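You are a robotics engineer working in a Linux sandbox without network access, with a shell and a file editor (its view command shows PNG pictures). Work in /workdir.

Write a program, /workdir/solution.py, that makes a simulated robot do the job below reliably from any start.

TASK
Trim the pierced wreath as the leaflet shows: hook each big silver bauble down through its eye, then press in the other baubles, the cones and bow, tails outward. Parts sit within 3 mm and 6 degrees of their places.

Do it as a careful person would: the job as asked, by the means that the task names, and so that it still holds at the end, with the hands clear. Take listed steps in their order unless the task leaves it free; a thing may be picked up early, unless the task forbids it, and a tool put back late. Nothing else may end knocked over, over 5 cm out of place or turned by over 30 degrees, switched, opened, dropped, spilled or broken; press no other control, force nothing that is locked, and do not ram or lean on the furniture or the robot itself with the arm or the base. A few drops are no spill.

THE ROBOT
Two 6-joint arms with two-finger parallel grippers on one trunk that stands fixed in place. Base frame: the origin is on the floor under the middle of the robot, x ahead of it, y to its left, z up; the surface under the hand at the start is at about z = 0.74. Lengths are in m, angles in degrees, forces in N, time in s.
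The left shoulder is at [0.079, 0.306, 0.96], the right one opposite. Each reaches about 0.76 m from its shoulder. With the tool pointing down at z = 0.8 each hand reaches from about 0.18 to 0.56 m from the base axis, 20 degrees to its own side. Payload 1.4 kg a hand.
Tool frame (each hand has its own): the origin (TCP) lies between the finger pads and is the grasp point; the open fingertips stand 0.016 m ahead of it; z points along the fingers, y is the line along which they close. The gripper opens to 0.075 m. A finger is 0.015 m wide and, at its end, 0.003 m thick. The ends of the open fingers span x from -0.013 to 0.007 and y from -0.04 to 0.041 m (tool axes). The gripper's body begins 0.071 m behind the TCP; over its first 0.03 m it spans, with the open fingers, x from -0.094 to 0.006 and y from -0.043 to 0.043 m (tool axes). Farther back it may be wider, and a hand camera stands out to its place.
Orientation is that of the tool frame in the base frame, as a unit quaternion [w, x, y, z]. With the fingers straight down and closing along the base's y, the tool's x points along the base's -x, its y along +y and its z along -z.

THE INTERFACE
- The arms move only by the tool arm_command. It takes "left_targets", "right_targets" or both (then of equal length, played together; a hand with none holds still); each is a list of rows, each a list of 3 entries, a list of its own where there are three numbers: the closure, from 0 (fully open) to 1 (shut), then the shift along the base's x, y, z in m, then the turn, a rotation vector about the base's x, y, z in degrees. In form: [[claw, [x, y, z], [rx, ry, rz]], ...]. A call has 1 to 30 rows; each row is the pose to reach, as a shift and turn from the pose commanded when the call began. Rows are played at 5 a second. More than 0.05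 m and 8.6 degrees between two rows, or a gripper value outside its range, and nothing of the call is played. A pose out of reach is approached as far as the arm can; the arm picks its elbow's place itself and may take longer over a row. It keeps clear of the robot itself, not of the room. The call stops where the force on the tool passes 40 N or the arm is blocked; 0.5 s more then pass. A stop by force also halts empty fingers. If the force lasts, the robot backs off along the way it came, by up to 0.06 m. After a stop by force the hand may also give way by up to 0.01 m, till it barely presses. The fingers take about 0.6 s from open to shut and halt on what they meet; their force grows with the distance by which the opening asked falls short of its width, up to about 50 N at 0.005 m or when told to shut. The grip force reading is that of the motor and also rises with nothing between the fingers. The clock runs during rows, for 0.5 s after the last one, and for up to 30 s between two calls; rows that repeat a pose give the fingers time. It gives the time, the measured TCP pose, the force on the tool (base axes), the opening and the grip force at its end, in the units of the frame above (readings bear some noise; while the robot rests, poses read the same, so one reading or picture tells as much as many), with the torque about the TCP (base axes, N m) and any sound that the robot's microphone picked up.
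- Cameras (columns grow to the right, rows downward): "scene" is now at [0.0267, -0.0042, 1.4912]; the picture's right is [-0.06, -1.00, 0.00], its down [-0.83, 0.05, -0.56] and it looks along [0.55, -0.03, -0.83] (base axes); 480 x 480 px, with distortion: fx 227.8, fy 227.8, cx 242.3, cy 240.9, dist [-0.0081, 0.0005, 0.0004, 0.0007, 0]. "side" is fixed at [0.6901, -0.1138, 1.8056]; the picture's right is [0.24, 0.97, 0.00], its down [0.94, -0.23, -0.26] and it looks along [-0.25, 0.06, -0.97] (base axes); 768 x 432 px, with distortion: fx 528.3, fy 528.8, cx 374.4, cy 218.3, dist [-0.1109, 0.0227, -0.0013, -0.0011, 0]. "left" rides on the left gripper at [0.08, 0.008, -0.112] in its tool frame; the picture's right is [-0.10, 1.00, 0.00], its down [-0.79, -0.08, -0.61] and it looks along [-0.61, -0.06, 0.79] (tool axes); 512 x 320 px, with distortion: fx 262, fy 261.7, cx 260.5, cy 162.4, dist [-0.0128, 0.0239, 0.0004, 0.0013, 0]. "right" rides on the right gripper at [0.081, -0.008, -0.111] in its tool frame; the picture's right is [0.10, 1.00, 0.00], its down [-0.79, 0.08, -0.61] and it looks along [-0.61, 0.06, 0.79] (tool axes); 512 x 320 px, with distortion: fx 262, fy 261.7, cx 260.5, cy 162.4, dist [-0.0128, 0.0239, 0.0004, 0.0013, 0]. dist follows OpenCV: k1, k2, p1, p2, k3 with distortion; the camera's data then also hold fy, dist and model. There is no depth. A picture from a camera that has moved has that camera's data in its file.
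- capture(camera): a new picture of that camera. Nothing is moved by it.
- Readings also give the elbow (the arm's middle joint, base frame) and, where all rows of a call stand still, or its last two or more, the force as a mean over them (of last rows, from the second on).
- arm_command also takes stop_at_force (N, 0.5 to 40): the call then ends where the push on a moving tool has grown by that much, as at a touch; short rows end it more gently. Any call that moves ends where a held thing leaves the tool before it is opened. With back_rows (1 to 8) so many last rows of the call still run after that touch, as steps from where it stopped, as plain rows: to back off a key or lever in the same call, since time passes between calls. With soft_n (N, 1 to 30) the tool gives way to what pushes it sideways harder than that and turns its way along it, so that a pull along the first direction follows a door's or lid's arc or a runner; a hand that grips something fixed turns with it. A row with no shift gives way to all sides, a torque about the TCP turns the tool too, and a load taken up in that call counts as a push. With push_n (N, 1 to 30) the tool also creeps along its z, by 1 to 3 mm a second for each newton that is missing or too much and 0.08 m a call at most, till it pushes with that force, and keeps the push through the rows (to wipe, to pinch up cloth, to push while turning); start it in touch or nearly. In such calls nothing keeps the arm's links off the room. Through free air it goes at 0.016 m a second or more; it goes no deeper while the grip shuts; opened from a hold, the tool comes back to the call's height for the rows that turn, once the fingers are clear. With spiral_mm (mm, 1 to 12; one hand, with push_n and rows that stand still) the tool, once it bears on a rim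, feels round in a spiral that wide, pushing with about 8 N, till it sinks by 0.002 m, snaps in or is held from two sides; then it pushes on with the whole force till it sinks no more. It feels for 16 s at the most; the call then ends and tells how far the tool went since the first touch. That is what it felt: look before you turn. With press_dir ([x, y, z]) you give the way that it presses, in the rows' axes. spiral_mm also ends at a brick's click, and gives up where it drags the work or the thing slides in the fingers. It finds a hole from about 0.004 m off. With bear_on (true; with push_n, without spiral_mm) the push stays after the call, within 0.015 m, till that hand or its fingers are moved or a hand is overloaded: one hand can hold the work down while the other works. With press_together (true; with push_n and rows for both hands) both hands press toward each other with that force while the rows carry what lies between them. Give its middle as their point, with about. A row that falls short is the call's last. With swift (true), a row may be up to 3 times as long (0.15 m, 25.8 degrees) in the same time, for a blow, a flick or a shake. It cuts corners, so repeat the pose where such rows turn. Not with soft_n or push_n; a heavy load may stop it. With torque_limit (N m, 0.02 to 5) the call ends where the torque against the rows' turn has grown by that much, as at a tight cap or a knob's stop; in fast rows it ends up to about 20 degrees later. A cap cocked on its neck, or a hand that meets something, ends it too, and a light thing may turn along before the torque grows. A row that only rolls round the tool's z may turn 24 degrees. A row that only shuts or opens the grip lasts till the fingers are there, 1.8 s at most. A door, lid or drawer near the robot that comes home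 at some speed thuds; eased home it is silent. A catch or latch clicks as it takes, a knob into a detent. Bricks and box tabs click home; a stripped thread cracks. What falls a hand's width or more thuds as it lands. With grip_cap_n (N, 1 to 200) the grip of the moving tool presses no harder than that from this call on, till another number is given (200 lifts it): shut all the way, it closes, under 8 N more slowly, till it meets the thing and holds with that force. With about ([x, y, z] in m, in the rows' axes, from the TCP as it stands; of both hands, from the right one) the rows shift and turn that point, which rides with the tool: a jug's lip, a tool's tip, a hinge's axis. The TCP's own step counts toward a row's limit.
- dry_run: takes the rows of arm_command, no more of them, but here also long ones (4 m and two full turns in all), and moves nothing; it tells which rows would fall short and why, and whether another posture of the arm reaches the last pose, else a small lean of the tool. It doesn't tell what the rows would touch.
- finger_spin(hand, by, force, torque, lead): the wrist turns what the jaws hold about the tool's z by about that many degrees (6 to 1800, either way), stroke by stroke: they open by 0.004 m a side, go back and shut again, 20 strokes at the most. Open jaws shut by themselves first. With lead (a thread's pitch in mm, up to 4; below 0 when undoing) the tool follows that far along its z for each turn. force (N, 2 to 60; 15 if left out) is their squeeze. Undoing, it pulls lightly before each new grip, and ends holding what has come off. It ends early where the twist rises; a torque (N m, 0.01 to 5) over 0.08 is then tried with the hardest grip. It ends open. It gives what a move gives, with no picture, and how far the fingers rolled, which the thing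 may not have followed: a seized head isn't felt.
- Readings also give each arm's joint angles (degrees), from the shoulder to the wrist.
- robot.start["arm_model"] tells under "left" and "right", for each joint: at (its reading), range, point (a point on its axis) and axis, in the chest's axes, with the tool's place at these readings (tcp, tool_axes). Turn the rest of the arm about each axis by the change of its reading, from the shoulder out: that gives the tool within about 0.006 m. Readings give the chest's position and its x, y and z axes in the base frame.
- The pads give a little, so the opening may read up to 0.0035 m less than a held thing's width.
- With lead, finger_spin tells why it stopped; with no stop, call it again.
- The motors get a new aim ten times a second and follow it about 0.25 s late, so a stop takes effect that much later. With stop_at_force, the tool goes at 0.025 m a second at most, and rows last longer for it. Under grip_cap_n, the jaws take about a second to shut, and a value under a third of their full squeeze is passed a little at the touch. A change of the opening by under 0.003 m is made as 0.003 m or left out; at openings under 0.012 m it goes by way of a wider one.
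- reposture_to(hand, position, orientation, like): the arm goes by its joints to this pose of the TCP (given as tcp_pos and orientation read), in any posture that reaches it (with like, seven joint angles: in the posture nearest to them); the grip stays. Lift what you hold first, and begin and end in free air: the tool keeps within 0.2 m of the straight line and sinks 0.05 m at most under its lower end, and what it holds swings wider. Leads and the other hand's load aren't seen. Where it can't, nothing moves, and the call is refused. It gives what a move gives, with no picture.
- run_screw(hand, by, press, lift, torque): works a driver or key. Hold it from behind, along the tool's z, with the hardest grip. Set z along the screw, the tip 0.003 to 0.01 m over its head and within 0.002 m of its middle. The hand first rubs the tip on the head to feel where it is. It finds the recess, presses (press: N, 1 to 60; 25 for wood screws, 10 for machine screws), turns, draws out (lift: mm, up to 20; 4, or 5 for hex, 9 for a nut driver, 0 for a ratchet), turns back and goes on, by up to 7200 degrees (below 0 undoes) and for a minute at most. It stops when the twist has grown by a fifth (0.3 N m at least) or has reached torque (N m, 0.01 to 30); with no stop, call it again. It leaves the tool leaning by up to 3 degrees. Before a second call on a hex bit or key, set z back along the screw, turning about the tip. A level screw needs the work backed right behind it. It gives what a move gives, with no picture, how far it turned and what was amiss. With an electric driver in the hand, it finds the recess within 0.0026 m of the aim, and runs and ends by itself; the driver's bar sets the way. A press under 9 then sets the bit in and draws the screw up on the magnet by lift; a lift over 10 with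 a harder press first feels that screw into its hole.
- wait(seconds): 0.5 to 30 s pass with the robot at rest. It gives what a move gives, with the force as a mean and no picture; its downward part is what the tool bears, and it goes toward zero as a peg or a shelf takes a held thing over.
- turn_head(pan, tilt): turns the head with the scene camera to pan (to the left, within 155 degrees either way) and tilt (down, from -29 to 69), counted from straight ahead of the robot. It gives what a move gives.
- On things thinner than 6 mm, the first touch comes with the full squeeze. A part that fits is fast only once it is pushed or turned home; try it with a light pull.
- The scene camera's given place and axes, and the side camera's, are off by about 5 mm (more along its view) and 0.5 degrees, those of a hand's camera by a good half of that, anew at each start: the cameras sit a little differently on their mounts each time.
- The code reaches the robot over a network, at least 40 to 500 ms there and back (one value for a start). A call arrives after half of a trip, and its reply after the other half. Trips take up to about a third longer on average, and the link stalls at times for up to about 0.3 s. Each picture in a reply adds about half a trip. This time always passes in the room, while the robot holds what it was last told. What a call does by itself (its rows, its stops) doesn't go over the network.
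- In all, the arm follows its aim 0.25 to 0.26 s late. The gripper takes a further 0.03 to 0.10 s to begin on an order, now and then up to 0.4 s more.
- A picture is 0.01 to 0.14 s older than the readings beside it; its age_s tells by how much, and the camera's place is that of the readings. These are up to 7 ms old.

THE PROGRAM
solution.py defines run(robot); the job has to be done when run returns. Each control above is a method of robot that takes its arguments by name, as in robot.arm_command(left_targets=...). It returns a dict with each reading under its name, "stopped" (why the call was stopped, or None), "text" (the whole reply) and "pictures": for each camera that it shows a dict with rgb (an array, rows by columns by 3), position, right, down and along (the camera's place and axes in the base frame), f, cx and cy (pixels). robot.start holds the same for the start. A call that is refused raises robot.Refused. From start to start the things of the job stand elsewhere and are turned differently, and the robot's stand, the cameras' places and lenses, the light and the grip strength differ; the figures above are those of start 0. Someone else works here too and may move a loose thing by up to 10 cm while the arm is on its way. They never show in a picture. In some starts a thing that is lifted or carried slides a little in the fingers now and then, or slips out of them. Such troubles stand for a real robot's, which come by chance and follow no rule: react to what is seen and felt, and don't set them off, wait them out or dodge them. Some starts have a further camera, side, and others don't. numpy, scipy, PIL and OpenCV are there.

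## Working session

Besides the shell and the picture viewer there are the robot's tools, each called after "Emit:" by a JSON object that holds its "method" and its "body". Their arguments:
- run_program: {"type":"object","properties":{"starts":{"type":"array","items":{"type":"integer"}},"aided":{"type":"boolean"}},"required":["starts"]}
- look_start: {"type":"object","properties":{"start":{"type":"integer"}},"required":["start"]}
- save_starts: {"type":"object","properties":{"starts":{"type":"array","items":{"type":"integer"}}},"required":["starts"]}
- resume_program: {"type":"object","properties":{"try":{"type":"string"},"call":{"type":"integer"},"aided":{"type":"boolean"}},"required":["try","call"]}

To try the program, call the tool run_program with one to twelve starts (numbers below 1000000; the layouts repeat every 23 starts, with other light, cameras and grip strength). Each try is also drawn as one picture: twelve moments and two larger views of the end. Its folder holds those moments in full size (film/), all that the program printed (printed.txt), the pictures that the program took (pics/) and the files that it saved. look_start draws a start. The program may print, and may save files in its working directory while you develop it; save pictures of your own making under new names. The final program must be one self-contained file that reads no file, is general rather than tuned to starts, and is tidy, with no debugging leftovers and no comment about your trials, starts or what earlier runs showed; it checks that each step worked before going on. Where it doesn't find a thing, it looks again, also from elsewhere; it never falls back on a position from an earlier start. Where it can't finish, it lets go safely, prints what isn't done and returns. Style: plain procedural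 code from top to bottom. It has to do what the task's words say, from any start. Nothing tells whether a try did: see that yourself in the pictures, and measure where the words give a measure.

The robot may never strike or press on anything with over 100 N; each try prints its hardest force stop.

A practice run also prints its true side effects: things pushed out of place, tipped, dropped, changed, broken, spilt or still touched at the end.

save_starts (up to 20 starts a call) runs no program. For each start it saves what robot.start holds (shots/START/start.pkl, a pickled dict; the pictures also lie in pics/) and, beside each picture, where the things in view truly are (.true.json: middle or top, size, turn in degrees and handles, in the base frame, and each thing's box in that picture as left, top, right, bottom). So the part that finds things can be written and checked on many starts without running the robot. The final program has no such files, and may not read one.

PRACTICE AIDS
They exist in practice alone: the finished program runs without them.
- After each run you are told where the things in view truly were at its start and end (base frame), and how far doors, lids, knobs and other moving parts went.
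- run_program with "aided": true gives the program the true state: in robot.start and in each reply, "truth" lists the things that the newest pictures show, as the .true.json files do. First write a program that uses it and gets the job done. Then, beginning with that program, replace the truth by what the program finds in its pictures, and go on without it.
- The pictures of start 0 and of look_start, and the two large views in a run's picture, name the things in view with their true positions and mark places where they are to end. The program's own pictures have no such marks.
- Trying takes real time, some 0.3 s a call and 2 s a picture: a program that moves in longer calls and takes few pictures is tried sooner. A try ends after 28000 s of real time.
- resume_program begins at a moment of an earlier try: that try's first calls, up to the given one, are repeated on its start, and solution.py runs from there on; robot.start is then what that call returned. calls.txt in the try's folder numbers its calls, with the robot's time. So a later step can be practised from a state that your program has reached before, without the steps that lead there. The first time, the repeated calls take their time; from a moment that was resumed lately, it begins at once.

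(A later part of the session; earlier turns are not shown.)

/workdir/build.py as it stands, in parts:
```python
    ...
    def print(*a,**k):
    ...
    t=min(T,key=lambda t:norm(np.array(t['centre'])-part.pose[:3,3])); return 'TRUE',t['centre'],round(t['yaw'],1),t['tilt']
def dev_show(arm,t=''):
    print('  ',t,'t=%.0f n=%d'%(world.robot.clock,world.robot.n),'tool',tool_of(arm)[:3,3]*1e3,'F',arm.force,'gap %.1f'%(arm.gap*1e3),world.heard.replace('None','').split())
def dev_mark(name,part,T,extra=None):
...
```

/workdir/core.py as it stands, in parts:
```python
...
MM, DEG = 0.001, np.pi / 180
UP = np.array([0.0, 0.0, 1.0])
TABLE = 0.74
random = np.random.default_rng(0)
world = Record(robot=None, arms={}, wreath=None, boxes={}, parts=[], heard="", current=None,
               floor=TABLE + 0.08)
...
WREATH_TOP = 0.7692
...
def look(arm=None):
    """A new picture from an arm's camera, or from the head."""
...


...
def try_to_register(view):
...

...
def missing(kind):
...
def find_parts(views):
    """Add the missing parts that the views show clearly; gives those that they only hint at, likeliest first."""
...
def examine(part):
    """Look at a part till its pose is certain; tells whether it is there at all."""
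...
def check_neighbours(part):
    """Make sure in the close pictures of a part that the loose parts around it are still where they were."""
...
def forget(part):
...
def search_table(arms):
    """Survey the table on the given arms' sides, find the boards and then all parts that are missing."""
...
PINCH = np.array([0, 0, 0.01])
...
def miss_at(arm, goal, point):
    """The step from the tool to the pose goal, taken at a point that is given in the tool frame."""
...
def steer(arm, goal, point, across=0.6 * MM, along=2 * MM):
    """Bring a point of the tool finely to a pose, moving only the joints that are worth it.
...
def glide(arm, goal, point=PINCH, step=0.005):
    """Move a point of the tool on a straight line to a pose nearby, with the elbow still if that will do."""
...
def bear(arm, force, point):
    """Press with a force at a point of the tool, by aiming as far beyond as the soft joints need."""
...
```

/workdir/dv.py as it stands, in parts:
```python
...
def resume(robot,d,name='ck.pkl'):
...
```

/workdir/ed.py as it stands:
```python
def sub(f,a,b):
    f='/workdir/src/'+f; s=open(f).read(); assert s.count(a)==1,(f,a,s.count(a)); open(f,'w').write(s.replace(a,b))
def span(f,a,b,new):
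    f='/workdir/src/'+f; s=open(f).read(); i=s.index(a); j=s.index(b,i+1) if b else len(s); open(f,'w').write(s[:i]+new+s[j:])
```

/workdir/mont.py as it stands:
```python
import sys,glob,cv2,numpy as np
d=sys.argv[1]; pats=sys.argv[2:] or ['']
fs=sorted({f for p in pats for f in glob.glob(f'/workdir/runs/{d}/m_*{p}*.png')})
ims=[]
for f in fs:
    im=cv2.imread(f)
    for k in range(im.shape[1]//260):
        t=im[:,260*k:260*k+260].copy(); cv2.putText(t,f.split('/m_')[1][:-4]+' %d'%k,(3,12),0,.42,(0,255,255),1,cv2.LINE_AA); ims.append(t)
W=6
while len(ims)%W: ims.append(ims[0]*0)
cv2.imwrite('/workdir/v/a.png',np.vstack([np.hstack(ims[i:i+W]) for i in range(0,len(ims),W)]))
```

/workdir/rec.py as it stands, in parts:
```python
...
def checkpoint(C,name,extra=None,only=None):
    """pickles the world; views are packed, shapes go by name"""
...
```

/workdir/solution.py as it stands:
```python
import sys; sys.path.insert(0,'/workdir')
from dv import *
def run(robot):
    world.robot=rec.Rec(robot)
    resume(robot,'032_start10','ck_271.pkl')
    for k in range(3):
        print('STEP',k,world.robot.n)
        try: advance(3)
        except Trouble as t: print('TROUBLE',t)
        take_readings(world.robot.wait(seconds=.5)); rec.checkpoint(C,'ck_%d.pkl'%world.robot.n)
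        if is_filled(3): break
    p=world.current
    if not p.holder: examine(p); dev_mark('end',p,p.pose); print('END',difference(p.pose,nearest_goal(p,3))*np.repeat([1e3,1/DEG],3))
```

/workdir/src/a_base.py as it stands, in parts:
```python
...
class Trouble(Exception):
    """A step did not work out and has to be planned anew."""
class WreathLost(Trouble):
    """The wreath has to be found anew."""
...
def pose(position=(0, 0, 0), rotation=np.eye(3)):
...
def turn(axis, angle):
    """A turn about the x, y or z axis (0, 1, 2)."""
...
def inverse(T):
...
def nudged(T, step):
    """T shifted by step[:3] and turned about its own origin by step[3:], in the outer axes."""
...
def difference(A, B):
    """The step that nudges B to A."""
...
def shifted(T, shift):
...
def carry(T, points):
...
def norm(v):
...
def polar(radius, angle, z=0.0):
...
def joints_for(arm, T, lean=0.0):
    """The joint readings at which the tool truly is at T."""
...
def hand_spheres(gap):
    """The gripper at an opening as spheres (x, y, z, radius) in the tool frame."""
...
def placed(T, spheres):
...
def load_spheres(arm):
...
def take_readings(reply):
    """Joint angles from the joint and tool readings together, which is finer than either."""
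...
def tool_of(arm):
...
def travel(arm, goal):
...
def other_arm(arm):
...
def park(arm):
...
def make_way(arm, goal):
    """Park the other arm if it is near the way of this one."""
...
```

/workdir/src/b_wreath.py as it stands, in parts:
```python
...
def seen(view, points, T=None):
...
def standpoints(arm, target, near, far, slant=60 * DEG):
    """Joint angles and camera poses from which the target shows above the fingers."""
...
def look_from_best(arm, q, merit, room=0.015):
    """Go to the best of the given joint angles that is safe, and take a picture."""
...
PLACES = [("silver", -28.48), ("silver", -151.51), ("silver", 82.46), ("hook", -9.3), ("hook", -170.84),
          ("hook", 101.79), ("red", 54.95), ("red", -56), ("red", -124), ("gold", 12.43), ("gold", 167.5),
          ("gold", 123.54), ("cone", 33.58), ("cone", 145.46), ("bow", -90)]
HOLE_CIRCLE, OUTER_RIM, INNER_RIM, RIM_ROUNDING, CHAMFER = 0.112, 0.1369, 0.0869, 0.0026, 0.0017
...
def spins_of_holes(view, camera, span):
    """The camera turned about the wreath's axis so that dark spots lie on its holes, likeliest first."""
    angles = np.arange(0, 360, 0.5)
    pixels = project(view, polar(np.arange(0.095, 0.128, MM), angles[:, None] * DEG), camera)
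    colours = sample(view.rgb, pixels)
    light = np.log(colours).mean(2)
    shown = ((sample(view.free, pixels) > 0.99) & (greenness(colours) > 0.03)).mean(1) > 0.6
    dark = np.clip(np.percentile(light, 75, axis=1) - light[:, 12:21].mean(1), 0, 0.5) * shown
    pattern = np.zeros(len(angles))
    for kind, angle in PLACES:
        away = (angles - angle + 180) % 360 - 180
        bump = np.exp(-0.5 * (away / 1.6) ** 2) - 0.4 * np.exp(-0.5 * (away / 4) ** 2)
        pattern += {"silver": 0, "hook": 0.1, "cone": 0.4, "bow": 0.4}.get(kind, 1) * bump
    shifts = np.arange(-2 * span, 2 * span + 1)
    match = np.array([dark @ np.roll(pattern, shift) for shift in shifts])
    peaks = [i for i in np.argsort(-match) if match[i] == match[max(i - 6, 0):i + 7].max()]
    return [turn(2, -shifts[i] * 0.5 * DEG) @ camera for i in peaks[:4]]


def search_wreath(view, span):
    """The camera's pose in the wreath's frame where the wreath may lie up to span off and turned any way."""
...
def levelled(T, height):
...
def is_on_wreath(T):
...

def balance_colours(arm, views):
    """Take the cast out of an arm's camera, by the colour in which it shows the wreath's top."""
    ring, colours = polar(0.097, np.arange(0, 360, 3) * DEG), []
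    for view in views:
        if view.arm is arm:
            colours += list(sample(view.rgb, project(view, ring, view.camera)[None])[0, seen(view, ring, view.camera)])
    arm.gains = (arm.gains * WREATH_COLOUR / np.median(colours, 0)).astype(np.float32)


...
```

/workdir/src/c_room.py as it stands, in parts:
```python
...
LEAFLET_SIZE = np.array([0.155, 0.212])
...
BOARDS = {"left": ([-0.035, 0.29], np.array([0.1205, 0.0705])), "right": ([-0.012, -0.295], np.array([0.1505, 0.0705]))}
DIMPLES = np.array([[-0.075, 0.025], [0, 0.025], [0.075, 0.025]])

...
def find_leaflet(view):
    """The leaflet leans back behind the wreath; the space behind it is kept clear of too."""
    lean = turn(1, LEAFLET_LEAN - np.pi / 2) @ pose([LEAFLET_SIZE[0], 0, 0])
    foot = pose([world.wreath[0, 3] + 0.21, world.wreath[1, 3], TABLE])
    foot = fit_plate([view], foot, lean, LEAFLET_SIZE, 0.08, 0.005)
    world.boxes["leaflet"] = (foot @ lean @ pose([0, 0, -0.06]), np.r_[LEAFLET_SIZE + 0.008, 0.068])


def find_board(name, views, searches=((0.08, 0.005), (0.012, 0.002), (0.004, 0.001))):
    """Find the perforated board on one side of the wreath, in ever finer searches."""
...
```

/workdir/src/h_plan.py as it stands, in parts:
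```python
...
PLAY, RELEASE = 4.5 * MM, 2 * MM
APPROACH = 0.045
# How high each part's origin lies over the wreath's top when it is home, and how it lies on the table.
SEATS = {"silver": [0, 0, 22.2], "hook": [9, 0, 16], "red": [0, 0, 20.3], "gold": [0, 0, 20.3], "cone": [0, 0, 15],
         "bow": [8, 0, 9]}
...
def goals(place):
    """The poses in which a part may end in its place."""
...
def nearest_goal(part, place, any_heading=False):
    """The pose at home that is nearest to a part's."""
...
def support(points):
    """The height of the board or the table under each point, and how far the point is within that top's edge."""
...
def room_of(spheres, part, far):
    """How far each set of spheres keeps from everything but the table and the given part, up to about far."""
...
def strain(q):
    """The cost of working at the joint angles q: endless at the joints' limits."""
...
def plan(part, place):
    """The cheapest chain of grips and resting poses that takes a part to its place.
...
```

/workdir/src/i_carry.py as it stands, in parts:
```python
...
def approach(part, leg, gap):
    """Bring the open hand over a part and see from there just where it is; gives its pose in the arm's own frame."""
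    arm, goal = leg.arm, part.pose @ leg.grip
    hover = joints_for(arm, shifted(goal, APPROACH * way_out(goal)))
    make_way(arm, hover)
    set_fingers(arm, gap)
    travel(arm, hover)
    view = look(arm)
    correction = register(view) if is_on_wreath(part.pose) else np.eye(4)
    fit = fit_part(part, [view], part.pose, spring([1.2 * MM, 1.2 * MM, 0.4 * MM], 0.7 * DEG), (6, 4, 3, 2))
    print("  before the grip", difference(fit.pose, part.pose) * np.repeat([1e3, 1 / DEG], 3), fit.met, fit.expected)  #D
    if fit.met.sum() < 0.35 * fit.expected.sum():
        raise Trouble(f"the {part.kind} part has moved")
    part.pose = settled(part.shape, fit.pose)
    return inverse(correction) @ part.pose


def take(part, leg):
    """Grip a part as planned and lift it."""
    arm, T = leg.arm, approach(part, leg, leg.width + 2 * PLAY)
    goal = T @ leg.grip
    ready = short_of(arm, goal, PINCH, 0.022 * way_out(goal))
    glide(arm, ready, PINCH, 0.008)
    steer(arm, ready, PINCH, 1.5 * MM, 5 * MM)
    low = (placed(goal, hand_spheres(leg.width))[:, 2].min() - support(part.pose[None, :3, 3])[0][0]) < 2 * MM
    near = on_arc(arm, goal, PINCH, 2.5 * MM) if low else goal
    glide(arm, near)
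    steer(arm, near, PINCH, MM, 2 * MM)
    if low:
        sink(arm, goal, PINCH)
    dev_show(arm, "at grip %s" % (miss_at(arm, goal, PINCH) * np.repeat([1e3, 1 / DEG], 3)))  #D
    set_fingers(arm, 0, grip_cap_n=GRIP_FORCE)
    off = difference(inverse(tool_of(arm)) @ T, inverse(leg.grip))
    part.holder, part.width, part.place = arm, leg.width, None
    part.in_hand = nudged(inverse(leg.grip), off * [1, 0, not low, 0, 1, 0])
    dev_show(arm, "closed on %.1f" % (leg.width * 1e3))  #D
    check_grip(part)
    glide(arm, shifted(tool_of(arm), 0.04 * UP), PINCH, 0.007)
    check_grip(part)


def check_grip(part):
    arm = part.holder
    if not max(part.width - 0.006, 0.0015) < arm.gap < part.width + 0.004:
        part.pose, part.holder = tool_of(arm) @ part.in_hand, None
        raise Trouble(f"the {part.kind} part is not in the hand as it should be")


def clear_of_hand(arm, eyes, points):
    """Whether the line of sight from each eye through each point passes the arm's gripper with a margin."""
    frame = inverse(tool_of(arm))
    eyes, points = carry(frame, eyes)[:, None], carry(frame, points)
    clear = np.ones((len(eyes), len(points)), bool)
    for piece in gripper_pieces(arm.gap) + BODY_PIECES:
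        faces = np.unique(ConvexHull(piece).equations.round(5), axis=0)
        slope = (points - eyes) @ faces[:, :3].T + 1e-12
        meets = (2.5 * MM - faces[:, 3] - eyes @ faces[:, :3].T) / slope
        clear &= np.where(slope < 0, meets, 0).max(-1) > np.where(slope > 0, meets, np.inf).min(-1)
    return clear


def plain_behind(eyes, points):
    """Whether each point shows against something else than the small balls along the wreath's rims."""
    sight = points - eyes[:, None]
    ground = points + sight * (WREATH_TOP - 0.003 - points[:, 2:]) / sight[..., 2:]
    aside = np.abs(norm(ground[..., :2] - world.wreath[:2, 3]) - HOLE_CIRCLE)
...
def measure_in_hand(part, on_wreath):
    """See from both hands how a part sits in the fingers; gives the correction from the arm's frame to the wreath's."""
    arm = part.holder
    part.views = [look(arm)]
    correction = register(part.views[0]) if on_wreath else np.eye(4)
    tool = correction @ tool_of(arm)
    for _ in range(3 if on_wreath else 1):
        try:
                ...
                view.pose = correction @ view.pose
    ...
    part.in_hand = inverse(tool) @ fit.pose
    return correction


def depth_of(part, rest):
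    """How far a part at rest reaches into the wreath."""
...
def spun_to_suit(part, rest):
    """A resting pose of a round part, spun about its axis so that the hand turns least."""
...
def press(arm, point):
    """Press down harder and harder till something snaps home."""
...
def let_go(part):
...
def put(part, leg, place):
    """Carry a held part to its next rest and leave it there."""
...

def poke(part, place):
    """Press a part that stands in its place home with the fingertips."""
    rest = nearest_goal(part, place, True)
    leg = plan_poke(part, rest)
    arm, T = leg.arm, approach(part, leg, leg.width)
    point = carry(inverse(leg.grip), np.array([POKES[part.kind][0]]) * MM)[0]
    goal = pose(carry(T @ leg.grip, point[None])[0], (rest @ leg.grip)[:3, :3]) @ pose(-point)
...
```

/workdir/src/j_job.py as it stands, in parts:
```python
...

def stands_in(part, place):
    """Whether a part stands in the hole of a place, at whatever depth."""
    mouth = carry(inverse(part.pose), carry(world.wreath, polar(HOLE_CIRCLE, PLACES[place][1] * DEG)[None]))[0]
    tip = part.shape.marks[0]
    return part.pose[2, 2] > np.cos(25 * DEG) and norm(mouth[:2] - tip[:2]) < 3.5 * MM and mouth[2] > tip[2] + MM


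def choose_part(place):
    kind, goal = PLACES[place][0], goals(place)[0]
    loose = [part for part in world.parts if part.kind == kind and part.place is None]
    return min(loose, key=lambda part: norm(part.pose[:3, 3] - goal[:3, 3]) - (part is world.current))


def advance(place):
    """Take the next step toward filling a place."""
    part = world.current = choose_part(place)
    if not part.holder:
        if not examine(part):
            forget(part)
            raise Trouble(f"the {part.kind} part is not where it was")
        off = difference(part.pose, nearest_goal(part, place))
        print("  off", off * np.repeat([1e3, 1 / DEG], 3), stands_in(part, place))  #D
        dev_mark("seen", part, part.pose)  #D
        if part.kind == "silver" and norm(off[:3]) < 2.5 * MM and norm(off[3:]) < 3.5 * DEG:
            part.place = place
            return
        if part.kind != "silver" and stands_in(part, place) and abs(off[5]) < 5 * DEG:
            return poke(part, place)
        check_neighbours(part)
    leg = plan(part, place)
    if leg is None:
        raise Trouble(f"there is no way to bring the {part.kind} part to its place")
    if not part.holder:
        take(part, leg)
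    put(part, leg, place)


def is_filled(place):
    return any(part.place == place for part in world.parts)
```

Emit:
{"method": "resume_program", "body": {"try": "032_start10", "call": 271, "aided": true}}

```text
start 10: the program ran to its end; ended at 683 s after 61 calls; force stops 0; side effects: wr hook1 is still touched; picture: runs/033_start10/film.png
truly, at the start (base frame, m): pierced wreath middle [0.417, -0.063, 0.756], turned -90.0 degrees; big eyed bauble middle [0.296, 0.26, 0.786], turned -149.0 degrees; big eyed bauble middle [0.371, 0.26, 0.786], turned -149.0 degrees; big eyed bauble middle [0.446, 0.26, 0.786], turned -149.0 degrees; beaded wreath hook middle [0.546, 0.141, 0.744], turned -157.0 degrees; capless red bauble middle [0.33, -0.448, 0.758], turned 75.0 degrees; capless gold bauble middle [0.275, -0.185, 0.758], turned -66.0 degrees; beaded wreath hook middle [0.248, 0.147, 0.744], turned 88.0 degrees; capless red bauble middle [0.342, -0.316, 0.782], turned -90.0 degrees; capless gold bauble middle [0.342, -0.388, 0.782], turned -90.0 degrees; beaded wreath hook middle [0.416, 0.325, 0.744], turned -105.0 degrees; capless red bauble middle [0.404, -0.316, 0.782], turned -90.0 degrees; capless gold bauble middle [0.61, -0.351, 0.758], turned 12.0 degrees; stemmed pine cone middle [0.521, -0.471, 0.753], turned -102.0 degrees; stemmed pine cone middle [0.432, -0.488, 0.753], turned 72.0 degrees; velvet bow middle [0.51, -0.352, 0.77], turned -90.0 degrees
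truly, at the end (base frame, m): pierced wreath middle [0.483, -0.123, 0.778], turned -59.0 degrees; big eyed bauble middle [0.394, -0.055, 0.806], turned 140.0 degrees; big eyed bauble middle [0.498, -0.228, 0.824], turned 102.0 degrees; big eyed bauble middle [0.582, -0.067, 0.797], turned -146.0 degrees; beaded wreath hook middle [0.546, 0.141, 0.744], turned -157.0 degrees; capless red bauble middle [0.33, -0.448, 0.758], turned 75.0 degrees; capless gold bauble middle [0.275, -0.185, 0.758], turned -66.0 degrees; beaded wreath hook middle [0.398, -0.17, 0.808], turned -96.0 degrees; capless red bauble middle [0.342, -0.316, 0.782], turned -90.0 degrees; capless gold bauble middle [0.342, -0.388, 0.782], turned -90.0 degrees; beaded wreath hook middle [0.416, 0.325, 0.744], turned -105.0 degrees; capless red bauble middle [0.404, -0.316, 0.782], turned -90.0 degrees; capless gold bauble middle [0.61, -0.351, 0.758], turned 12.0 degrees; stemmed pine cone middle [0.521, -0.471, 0.753], turned -102.0 degrees; stemmed pine cone middle [0.432, -0.488, 0.753], turned 72.0 degrees; velvet bow middle [0.51, -0.352, 0.77], turned -90.0 degrees
```

```bash
cd /workdir && cat runs/033_start10/log.txt; python3 mont.py 033_start10
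```

```text
STEP 0 271
  examine hook [483.71 241.34 771.96] z [-0.13  0.99  0.02] [88. 27. 14.] [97. 31. 18.] ('TRUE', [0.483, 0.228, 0.772], -173.0, 90)
  off [ 77.59 412.67 -13.71 -85.71 -28.94 -17.47] False
  plan cost 4.75 rounds 7 edges 284634 legs [('L', 19, 43, -1000, 1.2), ('L', 19, 47, 7, 1.5), ('R', 8, 8, -1000, 1.0), ('R', 8, 8, 0, 1.0)]
  before the grip [ 0.05  0.42  0.02 -0.    0.02 -0.44] [21.  9.  5.] [31. 11.  9.]
   at grip [-0.31 -0.09 -0.05 -0.12  0.1   0.12] t=579 n=282 tool [484.1  241.6  784.54] F [-0.5  0.   2.3] gap 27.9 []
   closed on 19.4 t=581 n=283 tool [484.36 241.61 784.57] F [-1.6  0.1  1.9] gap 18.5 []
  register left 0.57 [-0.06  0.17 -0.02  0.03  0.02  0.01]
  register right 0.61 [-0.36  0.64  0.43  0.05  0.01  0.04]
    shares [0.5  0.79] doubt 1.26
    shares [0.5 0.8] doubt 1.24
    shares [0.58 0.79] doubt 1.32
    shares [0.5  0.73] doubt 1.34
    shares [0.64 0.62] doubt 1.44
    shares [0.58 0.43] doubt 1.23
    shares [0.57 0.33] doubt 1.63
    shares [0.6] doubt 2.66
    shares [0.  0.8] doubt 1.69
  in hand [ 0.25  0.05  1.48  1.04  2.82 -1.08] [23. 17.  0.] [23. 20.  0.] ('TRUE', [0.416, 0.325, 0.744], -105.0, 90)
    shares [0.5  0.79] doubt 1.26
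  register right 0.87 [-0.17  0.37  0.32  0.04  0.02 -0.01]
    shares [0.5  0.8  0.75] doubt 0.87
  in hand [ 0.21  0.02  1.48  0.87  2.14 -0.93] [24. 27.  0.] [24. 30.  0.] ('TRUE', [0.416, 0.325, 0.744], -105.0, 90)
    shares [0.5  0.8  0.75] doubt 0.87
   above [-0.08  0.63 -0.22 -0.48 -0.56  0.51] t=619 n=299 tool [311.46 -51.04 811.19] F [-2.2  0.4  2. ] gap 18.5 []
   sunk [ 0.62 -0.41  3.75 -0.76 -0.9   0.46] stays -0.8 t=620 n=300 tool [309.63 -48.98 802.66] F [-0.4  0.6  2.4] gap 18.5 []
   bears 2.0 [ 0.08 -0.63  0.5  -0.91 -1.03  0.44] t=624 n=302 tool [310.25 -48.86 792.25] F [-3.2  0.5  1.9] gap 18.5 []
  left at [ 0.64  0.08  6.7   0.91  1.03 -0.44]
STEP 1 307
  register left 0.78 [-0.53 -0.6   0.75 -0.07  0.03 -0.04]
  register left 0.75 [-0.13 -0.7   0.1  -0.03  0.03 -0.04]
  examine hook [300.26 -53.76 785.1 ] z [0.03 0.13 0.99] [94.  7. 18.] [98.  8. 18.] ('TRUE', [0.3, -0.054, 0.771], 1.0, 9)
  off [-105.85  117.57   -0.12   -4.06    7.5    98.89] False
  plan cost 2.03 rounds 1 edges 295611 legs [('R', 8, 11, -1000, 1.0), ('R', 8, 4, 0, 1.0)]
  register right 0.69 [-0.07 -0.96 -0.07 -0.06  0.   -0.01]
  before the grip [-0.34  0.36  0.02 -0.26  0.23 -0.29] [24.  8.  0.] [29.  8.  0.]
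   at grip [-0.38 -0.46  0.8  -0.07  0.18  0.1 ] t=665 n=320 tool [297.97 -49.02 795.76] F [-0.1 -2.5  1.7] gap 17.2 []
   closed on 7.9 t=667 n=321 tool [299.79 -48.59 795.99] F [-0.8 -1.6  2.6] gap 6.9 []
  register right 0.01 [ 0.   -0.08 -0.06 -0.01  0.   -0.  ]
TROUBLE the wreath is not made out where it was
STEP 2 327
  plan cost 1.05 rounds 1 edges 297896 legs [('R', 8, 4, 0, 1.1)]
  register right 0.02 [-0.06 -0.12 -0.06 -0.01  0.    0.  ]
TROUBLE the wreath is not made out where it was
```

View /workdir/v/a.png

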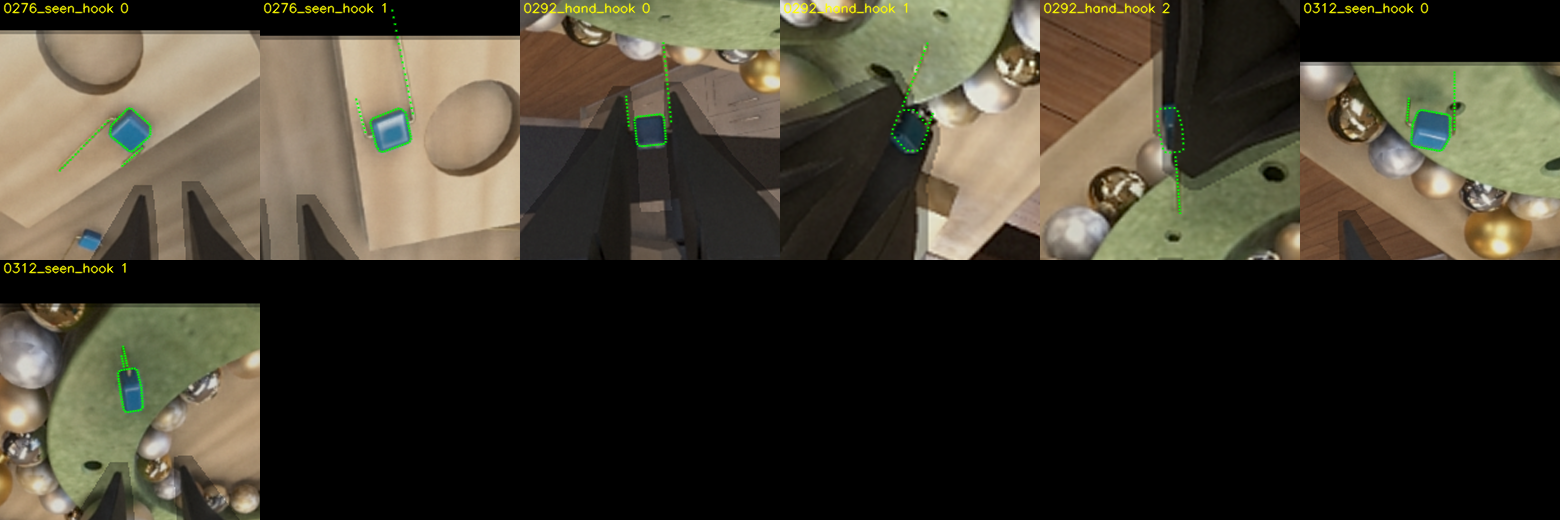

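View /workdir/runs/033_start10/film.png

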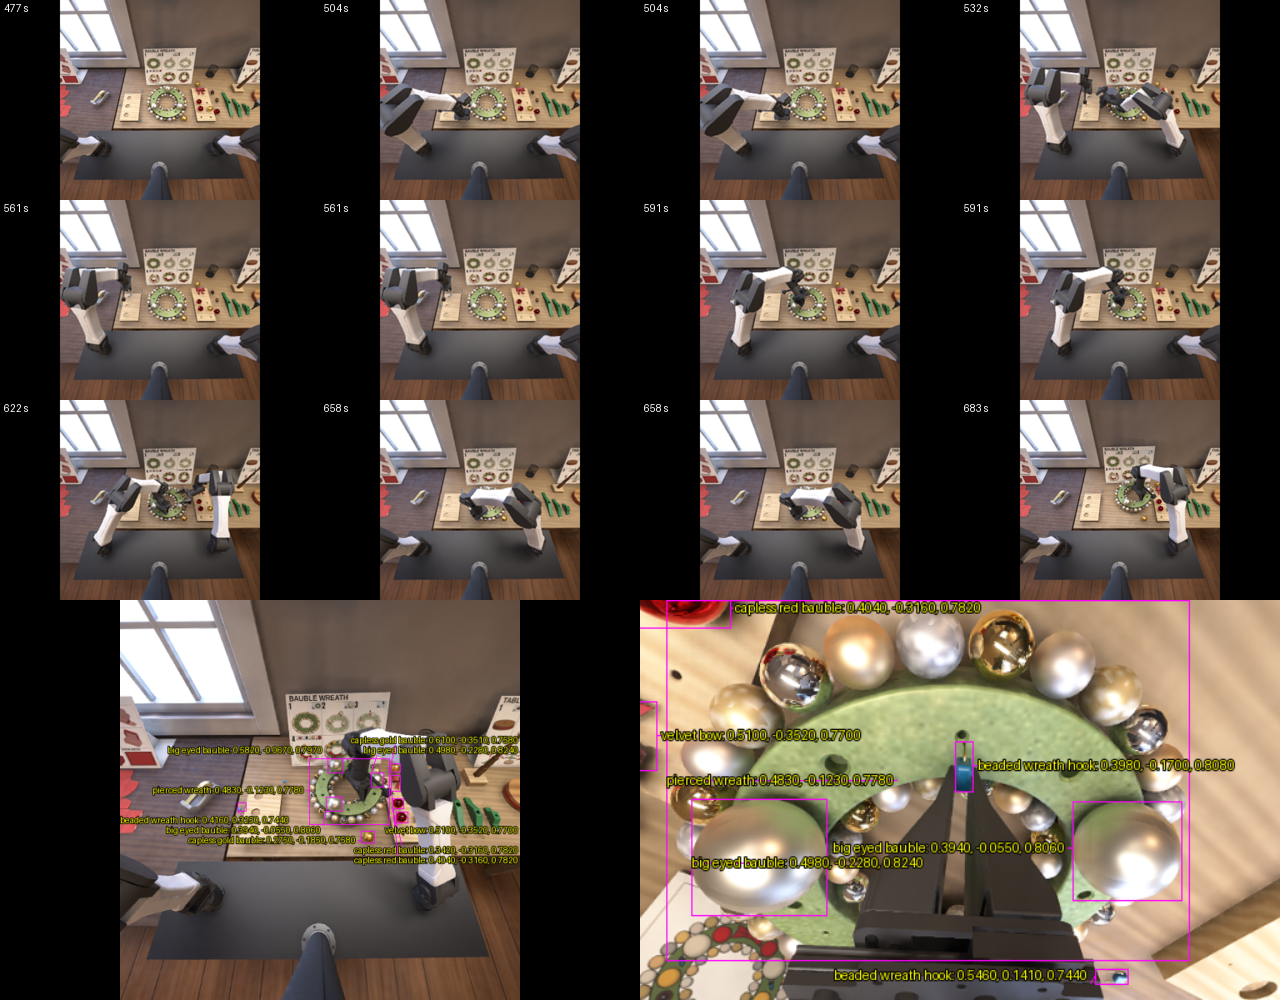

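```bash
cd /workdir && sed -n 315,335p runs/033_start10/calls.txt; ls runs/033_start10/pics | tail -14; ls runs/033_start10/film
```

```text
315 658.5 s arm_command
316 659.4 s arm_command
317 660.4 s arm_command
318 660.5 s capture
319 662.5 s arm_command
320 664.7 s arm_command
321 666.7 s arm_command
322 669.2 s arm_command
323 673.7 s arm_command
324 674.6 s arm_command
325 675.6 s arm_command
326 675.7 s capture
327 676.9 s wait
328 679.5 s arm_command
329 680.5 s arm_command
330 681.4 s arm_command
331 681.5 s capture
332 682.6 s wait
338_right.json
338_right.png
341_right.json
341_right.png
359_left.json
359_left.png
362_left.json
362_left.png
369_right.json
369_right.png
377_right.json
377_right.png
382_right.json
382_right.png
00_477s.png
01_504s.png
02_504s.png
03_532s.png
04_561s.png
05_561s.png
06_591s.png
07_591s.png
08_622s.png
09_658s.png
10_658s.png
11_683s.png
```

```bash
cd /workdir && python3 - <<'E'
from ed import *
sub('i_carry.py','''    check_grip(part)
    glide(arm, shifted(tool_of(arm), 0.04 * UP), PINCH, 0.007)
    check_grip(part)
''','''    check_grip(part)


def set_upright(part):
    """Right a gripped part that leans in a hole: if it were pulled so, it would jam and take the hole along."""
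    arm = part.holder
    pivot = carry(part.in_hand, part.shape.marks[:1] + 0.01 * UP)[0]
    lean = np.cross((tool_of(arm) @ part.in_hand)[:3, 2], UP)
    if norm(lean) > 1.5 * DEG:
        goal = nudged(tool_of(arm) @ pose(pivot), np.r_[MM * UP, lean]) @ pose(-pivot)
        glide(arm, goal, pivot)
        steer(arm, goal, pivot, MM, 3 * MM)


def lift(part):
    """Lift a gripped part; where it comes out of the wreath, see that the wreath stays behind."""
    arm, standing = part.holder, part.kind != "silver" and part.pose[2, 2] > np.cos(15 * DEG)
    if standing:
        set_upright(part)
    start, tip = tool_of(arm), carry(part.in_hand, part.shape.marks[:1])[0]
    if standing and (depth := depth_of(part, part.pose)):
        glide(arm, shifted(start, (depth + 0.004) * UP), tip, 0.003)
        if not try_to_register(look(arm)):
            glide(arm, start, tip)
            let_go(part)
            raise WreathLost("the wreath came along")
    glide(arm, shifted(start, 0.04 * UP), tip if standing else PINCH, 0.004 if standing else 0.007)
    check_grip(part)
''')
sub('i_carry.py','"""Grip a part as planned and lift it."""','"""Grip a part as planned."""')
sub('j_job.py','        take(part, leg)\n','        take(part, leg)\n        lift(part)\n')
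E
python3 build.py; sed -i "s/'032_start10','ck_271.pkl'/'033_start10','ck_307.pkl'/; s/range(3)/range(2)/" solution.py
```

```text
(no output)
```

Emit:
{"method": "resume_program", "body": {"try": "033_start10", "call": 307, "aided": true}}

```text
start 10: the program ran to its end; ended at 730 s after 47 calls; force stops 0; side effects: none; picture: runs/034_start10/film.png
truly, at the start (base frame, m): pierced wreath middle [0.417, -0.063, 0.756], turned -90.0 degrees; big eyed bauble middle [0.296, 0.26, 0.786], turned -149.0 degrees; big eyed bauble middle [0.371, 0.26, 0.786], turned -149.0 degrees; big eyed bauble middle [0.446, 0.26, 0.786], turned -149.0 degrees; beaded wreath hook middle [0.546, 0.141, 0.744], turned -157.0 degrees; capless red bauble middle [0.33, -0.448, 0.758], turned 75.0 degrees; capless gold bauble middle [0.275, -0.185, 0.758], turned -66.0 degrees; beaded wreath hook middle [0.248, 0.147, 0.744], turned 88.0 degrees; capless red bauble middle [0.342, -0.316, 0.782], turned -90.0 degrees; capless gold bauble middle [0.342, -0.388, 0.782], turned -90.0 degrees; beaded wreath hook middle [0.416, 0.325, 0.744], turned -105.0 degrees; capless red bauble middle [0.404, -0.316, 0.782], turned -90.0 degrees; capless gold bauble middle [0.61, -0.351, 0.758], turned 12.0 degrees; stemmed pine cone middle [0.521, -0.471, 0.753], turned -102.0 degrees; stemmed pine cone middle [0.432, -0.488, 0.753], turned 72.0 degrees; velvet bow middle [0.51, -0.352, 0.77], turned -90.0 degrees
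truly, at the end (base frame, m): pierced wreath middle [0.417, -0.062, 0.756], turned -90.0 degrees; big eyed bauble middle [0.372, 0.039, 0.788], turned 109.0 degrees; big eyed bauble middle [0.371, -0.164, 0.788], turned 72.0 degrees; big eyed bauble middle [0.528, -0.068, 0.789], turned -176.0 degrees; beaded wreath hook middle [0.546, 0.141, 0.744], turned -157.0 degrees; capless red bauble middle [0.33, -0.448, 0.758], turned 75.0 degrees; capless gold bauble middle [0.275, -0.185, 0.758], turned -66.0 degrees; beaded wreath hook middle [0.407, -0.168, 0.769], turned -96.0 degrees; capless red bauble middle [0.342, -0.316, 0.782], turned -90.0 degrees; capless gold bauble middle [0.342, -0.388, 0.782], turned -90.0 degrees; beaded wreath hook middle [0.416, 0.325, 0.744], turned -105.0 degrees; capless red bauble middle [0.404, -0.316, 0.782], turned -90.0 degrees; capless gold bauble middle [0.61, -0.351, 0.758], turned 12.0 degrees; stemmed pine cone middle [0.521, -0.471, 0.753], turned -102.0 degrees; stemmed pine cone middle [0.432, -0.488, 0.753], turned 72.0 degrees; velvet bow middle [0.51, -0.352, 0.77], turned -90.0 degrees
```

```bash
cd /workdir && cat runs/034_start10/log.txt; python3 mont.py 034_start10
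```

```text
STEP 0 307
  register left 0.81 [-0.03 -0.26  0.27 -0.   -0.   -0.01]
  register left 0.70 [-0.01 -0.1  -0.33 -0.01  0.03  0.05]
  examine hook [300.18 -53.81 785.72] z [0.03 0.11 0.99] [76.  8. 18.] [93.  8. 18.] ('TRUE', [0.3, -0.054, 0.771], 1.0, 9)
  off [-105.94  117.52    0.51   -3.32    6.73   99.  ] False
  plan cost 2.05 rounds 1 edges 284474 legs [('R', 8, 15, -1000, 1.0), ('R', 8, 10, 0, 1.0)]
  register right 0.57 [-0.49 -0.64 -0.03 -0.05  0.03  0.02]
  before the grip [-0.22  0.48  0.02 -0.22  0.16 -0.32] [25.  8.  0.] [29.  8.  0.]
   at grip [ 0.17 -0.19 -1.03 -0.2  -0.08  0.1 ] t=670 n=324 tool [296.5  -48.25 799.74] F [ 1.8  3.2 -2.2] gap 17.2 []
   closed on 7.9 t=672 n=325 tool [296.68 -48.   799.83] F [1.5 4.2 0.7] gap 6.9 []
  register right 0.72 [-0.21  0.26  0.08  0.02  0.    0.04]
  register right 0.83 [-0.92 -0.01 -0.26 -0.02  0.05  0.09]
  register left 0.65 [ 0.2   0.13 -0.23  0.02  0.02  0.02]
    shares [0.76 0.59] doubt 1.09
  in hand [0.74 0.11 0.4  0.04 1.94 0.4 ] [ 3. 25.  7.] [12. 35.  7.] ('TRUE', [0.406, -0.169, 0.807], -96.0, 2)
    shares [0.76 0.59] doubt 1.09
   above [-0.04 -0.17 -0.01 -0.06  0.12 -0.03] t=695 n=337 tool [ 411.91 -167.78  825.47] F [ 1.2 -0.3 -0.3] gap 6.8 []
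   sunk [ 0.6   0.08  1.77 -0.01 -0.09 -0.08] stays 1.2 t=700 n=340 tool [ 409.86 -168.65  818.92] F [-1.5 -1.   3. ] gap 6.8 []
   bears 2.0 [-0.69 -0.31 -5.86  0.12 -0.36 -0.09] t=704 n=342 tool [ 411.4  -168.14  805.78] F [1.6 0.3 3. ] gap 6.8 []
   press 8 t=706 n=343 tool [ 411.96 -167.99  797.68] F [-0.4 -0.1  6.9] gap 6.8 ['snap']
  left at [ 0.28  0.1  -1.36 -0.21  0.59  0.09]
  register right 0.72 [-0.35  0.05  0.01  0.01  0.03 -0.  ]
  register right 0.75 [-0.14  0.17  0.07 -0.   -0.   -0.  ]
  examine hook [ 406.29 -171.24  784.42] z [0.   0.01 1.  ] [89.  6. 18.] [97.  8. 18.] ('TRUE', [0.407, -0.168, 0.769], -96.0, 0)
END [ 0.17  0.09 -0.79 -0.3   0.24  0.01]
```

View /workdir/v/a.png

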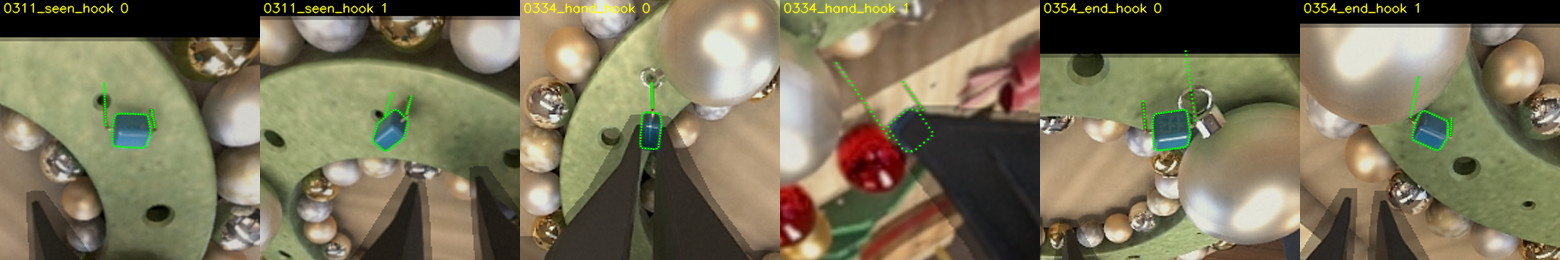

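```bash
cd /workdir && python3 - <<'E'
from ed import *
sub('h_plan.py','"hook": [9, 0, 16]','"hook": [9, 0, 15.3]')
# the wreath found anew
sub('b_wreath.py','''def balance_colours(arm''','''def find_wreath_again():
    """Find the wreath after it has been moved, and take what is on it along."""
    world.floor, agreed = TABLE + 0.07, 0
    try:
        for arm in sorted(world.arms.values(), key=lambda arm: load_spheres(arm) is not None) * 4:
            park(other_arm(arm))
            q, cameras = (column[:200] for column in standpoints(arm, world.wreath[:3, 3], 0.3, 0.42, 40 * DEG))
            ring = carry(world.wreath, polar(0.17, np.arange(0, 360, 10) * DEG))
            view = look_from_best(arm, q, 4 * np.array([seen(arm.view, ring, camera).mean() for camera in cameras]), 0.03)
            camera, _, share = search_wreath(view, 0.13)
            print("  wreath again", share, levelled(view.pose @ inverse(camera), WREATH_TOP)[:2, 3] * 1e3)  #D
            if share > 0.45:
                move = levelled(view.pose @ inverse(camera), WREATH_TOP) @ inverse(world.wreath)
                for part in world.parts:
                    part.pose = move @ part.pose if is_on_wreath(part.pose) else part.pose
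                agreed = norm(difference(move @ world.wreath, world.wreath) * [1, 1, 1, 0, 0, 0.1]) < 0.002
                world.wreath = move @ world.wreath
                if agreed:
                    return
    finally:
        world.floor = TABLE


def balance_colours(arm''')
sub('b_wreath.py','world.floor, agreed = TABLE + 0.07, 0','world.floor = TABLE + 0.07')
sub('b_wreath.py','''    return [turn(2, -shifts[i] * 0.5 * DEG) @ camera for i in peaks[:4]]''','''    unturned = [0, 5, -5] if world.parts else []
    return [turn(2, angle * DEG) @ camera for angle in [*-shifts[peaks[:4]] / 2, *unturned]]''')
sub('c_room.py','''    """The leaflet leans back behind the wreath; the space behind it is kept clear of too."""''','''    """The leaflet leans back behind the wreath; the space behind it and beyond the work's two ends is kept clear of too."""''')
sub('c_room.py','''np.r_[LEAFLET_SIZE + 0.008, 0.068])
''','''np.r_[LEAFLET_SIZE + 0.008, 0.068])
    for name, (low, high) in SURROUNDINGS.items():
        world.boxes[name] = (pose(foot[:3, 3] + np.add(low, high) / 2), np.subtract(high, low) / 2)
''')
sub('c_room.py','''DIMPLES =''','''SURROUNDINGS = {"wall": ([0.21, -1, 0], [0.5, 1, 0.8]), "back": ([0.05, -0.56, 0], [0.3, -0.36, 0.125]),
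                "right end": ([-0.17, -0.9, 0], [0.3, -0.57, 0.33]), "left end": ([-0.32, 0.48, 0], [0.3, 0.8, 0.08])}
DIMPLES =''')
span('i_carry.py','def poke(part, place):','    rest = nearest_goal','''def turn_home(part, leg, place, correction):
    """Turn a gripped part that already stands in its place till it is as it should be, and press it home."""
    arm, pivot = part.holder, carry(part.in_hand, part.shape.marks[:1] * [1, 1, 0.5] * (part.kind != "silver"))[0]
    goal = inverse(correction) @ spun_to_suit(part, leg.rest) @ inverse(part.in_hand)
    level = shifted(goal, (MM - miss_at(arm, goal, pivot)[2]) * UP)
    world.heard = ""
    glide(arm, level, pivot)
    steer(arm, level, pivot, MM, 3 * MM)
    dev_show(arm, "turned %s" % (miss_at(arm, goal, pivot) * np.repeat([1e3, 1 / DEG], 3)))  #D
    bear(arm, -3 * UP, pivot)
    if part.kind != "silver" and press(arm, pivot):
        part.place = place
    let_go(part)
    part.pose = leg.rest


def set_down(part):
    """Leave a held part on a free spot of the table, however it is held."""
    arm, count = part.holder, 3000
    T = turn(2, random.uniform(-np.pi, np.pi, count)) @ tool_of(arm)
    T[:, :2, 3] = world.wreath[:2, 3] + random.uniform([-0.2, -0.4], [0.15, 0.3], (count, 2))
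    spheres = placed(T, np.vstack([hand_spheres(arm.gap + 0.008), load_spheres(arm)]))
    drop = (spheres[..., 2] - spheres[..., 3]).min(1) - TABLE - 0.003
    T[:, 2, 3], spheres[..., 2] = T[:, 2, 3] - drop, spheres[..., 2] - drop[:, None]
    heights, within = support((T @ part.in_hand)[:, :3, 3])
    hover = joints_for(arm, shifted(T, APPROACH * UP))
    merit = np.minimum(room_of(spheres, part, 0.02), within / 3) - (heights > TABLE)
    best = np.argmax(merit - strain(joints_for(arm, T)) / 100 - strain(hover) / 100)
    make_way(arm, hover[best])
    travel(arm, hover[best])
    glide(arm, T[best])
    let_go(part)


def poke(part, place):
    """Press a part that stands in its place home with the fingertips."""
''')
sub('i_carry.py','''    """Bring the open hand over a part and see from there just where it is; gives its pose in the arm's own frame."""''','''    """Bring the open hand over a part and see from there just where it is; gives the correction to the wreath's frame."""''')
sub('i_carry.py','    return inverse(correction) @ part.pose\n','    return correction\n')
sub('i_carry.py','''    arm, T = leg.arm, approach(part, leg, leg.width + 2 * PLAY)
''','''    arm, correction = leg.arm, approach(part, leg, leg.width + 2 * PLAY)
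    T = inverse(correction) @ part.pose
''')
sub('i_carry.py','''    check_grip(part)


def set_upright''','''    check_grip(part)
    return correction


def set_upright''')
sub('i_carry.py','"""Grip a part as planned."""','"""Grip a part as planned; gives the correction from the arm\'s frame to the wreath\'s."""')
sub('i_carry.py','''    arm, T = leg.arm, approach(part, leg, leg.width)
''','''    arm, correction = leg.arm, approach(part, leg, leg.width)
    T = inverse(correction) @ part.pose
''')
span('j_job.py','def stands_in(part, place):',None,'''def stands_in(part, place):
    """Whether a part stands in the hole of a place, at whatever depth."""
    mouth = carry(world.wreath, polar(HOLE_CIRCLE, PLACES[place][1] * DEG)[None])
    if part.kind == "silver":
        return norm(part.pose[:3, 3] - goals(place)[0, :3, 3]) < 4 * MM
    along = carry(inverse(part.pose), mouth)[0] - part.shape.marks[0]
    return part.pose[2, 2] > np.cos(25 * DEG) and norm(along[:2]) < 4 * MM and along[2] > MM


def choose_part(place):
    """The part to go on with for a place: the one in hand, else the nearest that has not given trouble."""
    kind, goal = PLACES[place][0], goals(place)[0]
    if missing(kind) and not any(part.kind == kind and part.place is None and part.failures < 4 for part in world.parts):
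        search_table(world.arms.values())
    loose = [part for part in world.parts if part.kind == kind and part.place is None]
    if not loose:
        raise Trouble(f"no {kind} part is to be found")
    return min(loose, key=lambda part: (part.holder is None, part.failures // 4, part is not world.current,
                                        norm(part.pose[:3, 3] - goal[:3, 3])))


def advance(place):
    """Take the next step toward filling a place."""
    part = world.current = choose_part(place)
    off, near = None, False
    if not part.holder:
        if not examine(part):
            forget(part)
            find_parts(part.views)
            raise Trouble(f"the {part.kind} part is not where it was")
        off = difference(part.pose, nearest_goal(part, place))
        near = stands_in(part, place) and norm(off[3:]) < 40 * DEG
        print("  off", off * np.repeat([1e3, 1 / DEG], 3), stands_in(part, place))  #D
        dev_mark("seen", part, part.pose)  #D
        if near and part.kind == "silver" and norm(off[3:]) < 3 * DEG:
            part.place = place
            return
        if near and part.kind != "silver" and abs(off[5]) < 4 * DEG:
            return poke(part, place)
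        check_neighbours(part)
    leg = plan(part, place)
    if leg is None:
        if part.holder:
            set_down(part)
        raise Trouble(f"there is no way to bring the {part.kind} part to its place")
    if not part.holder:
        correction = take(part, leg)
        if near and leg.home:
            return turn_home(part, leg, place, correction)
        lift(part)
    put(part, leg, place)


def is_filled(place):
    return any(part.place == place for part in world.parts)


def fill(place):
    """Work on a place till its part is home, as long as there is hope."""
    for _ in range(14):
        if is_filled(place):
            return
        print("STEP place", place, "n", world.robot.n, "t %.0f" % world.robot.clock)  #D
        try:
            try:
                advance(place)
            except WreathLost as trouble:
                print(trouble)
                find_wreath_again()
        except Trouble as trouble:
            print(trouble)
            if world.current:
                world.current.failures += 1
        dev_checkpoint()  #D
    free_hands()


def free_hands():
    for part in world.parts:
        if part.holder:
            set_down(part)


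def do_job():
    for place in range(len(PLACES)):
        fill(place)
    for arm in world.arms.values():
        park(arm)
''')
s=open('build.py').read()
s=s.replace("def dev_show(","def dev_checkpoint():\n    import rec,sys\n    take_readings(world.robot.wait(seconds=.5)); rec.checkpoint(sys.modules[__name__],'ck_%d.pkl'%world.robot.n,None,0)\ndef dev_show(")
open('build.py','w').write(s)
E
python3 build.py; cat > solution.py <<'E'
import sys; sys.path.insert(0,'/workdir')
from dv import *
def run(robot):
    world.robot=rec.Rec(robot)
    resume(robot,'034_start10',CK)
    do_job()
E
ls runs/034_start10/*.pkl; sed -i "s/CK/'$(basename runs/034_start10/ck_*.pkl)'/" solution.py; cat solution.py; grep -n "def resume" -A6 dv.py
```

```text
runs/034_start10/ck_349.pkl
runs/034_start10/d_0311_seen_hook.pkl
runs/034_start10/d_0334_hand_hook.pkl
runs/034_start10/d_0354_end_hook.pkl
import sys; sys.path.insert(0,'/workdir')
from dv import *
def run(robot):
    world.robot=rec.Rec(robot)
    resume(robot,'034_start10','ck_349.pkl')
    do_job()
32:def resume(robot,d,name='ck.pkl'):
33-    x=rec.restore(C,f'/workdir/runs/{d}/{name}')
34-    for a in world.arms.values(): a.lean=getattr(a,'lean',np.zeros(6)); a.leads=getattr(a,'leads',np.zeros((3,6))); a.lag_bias=a.lag_bias*~UNLOADED
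35-    for p in world.parts: p.failures=getattr(p,'failures',0)
36-    take_readings(robot.start); return x
37-def tr(kind,p):
38-    T=[t for t in world.robot.truth or [] if KIND.get(t['name'])==kind]
```

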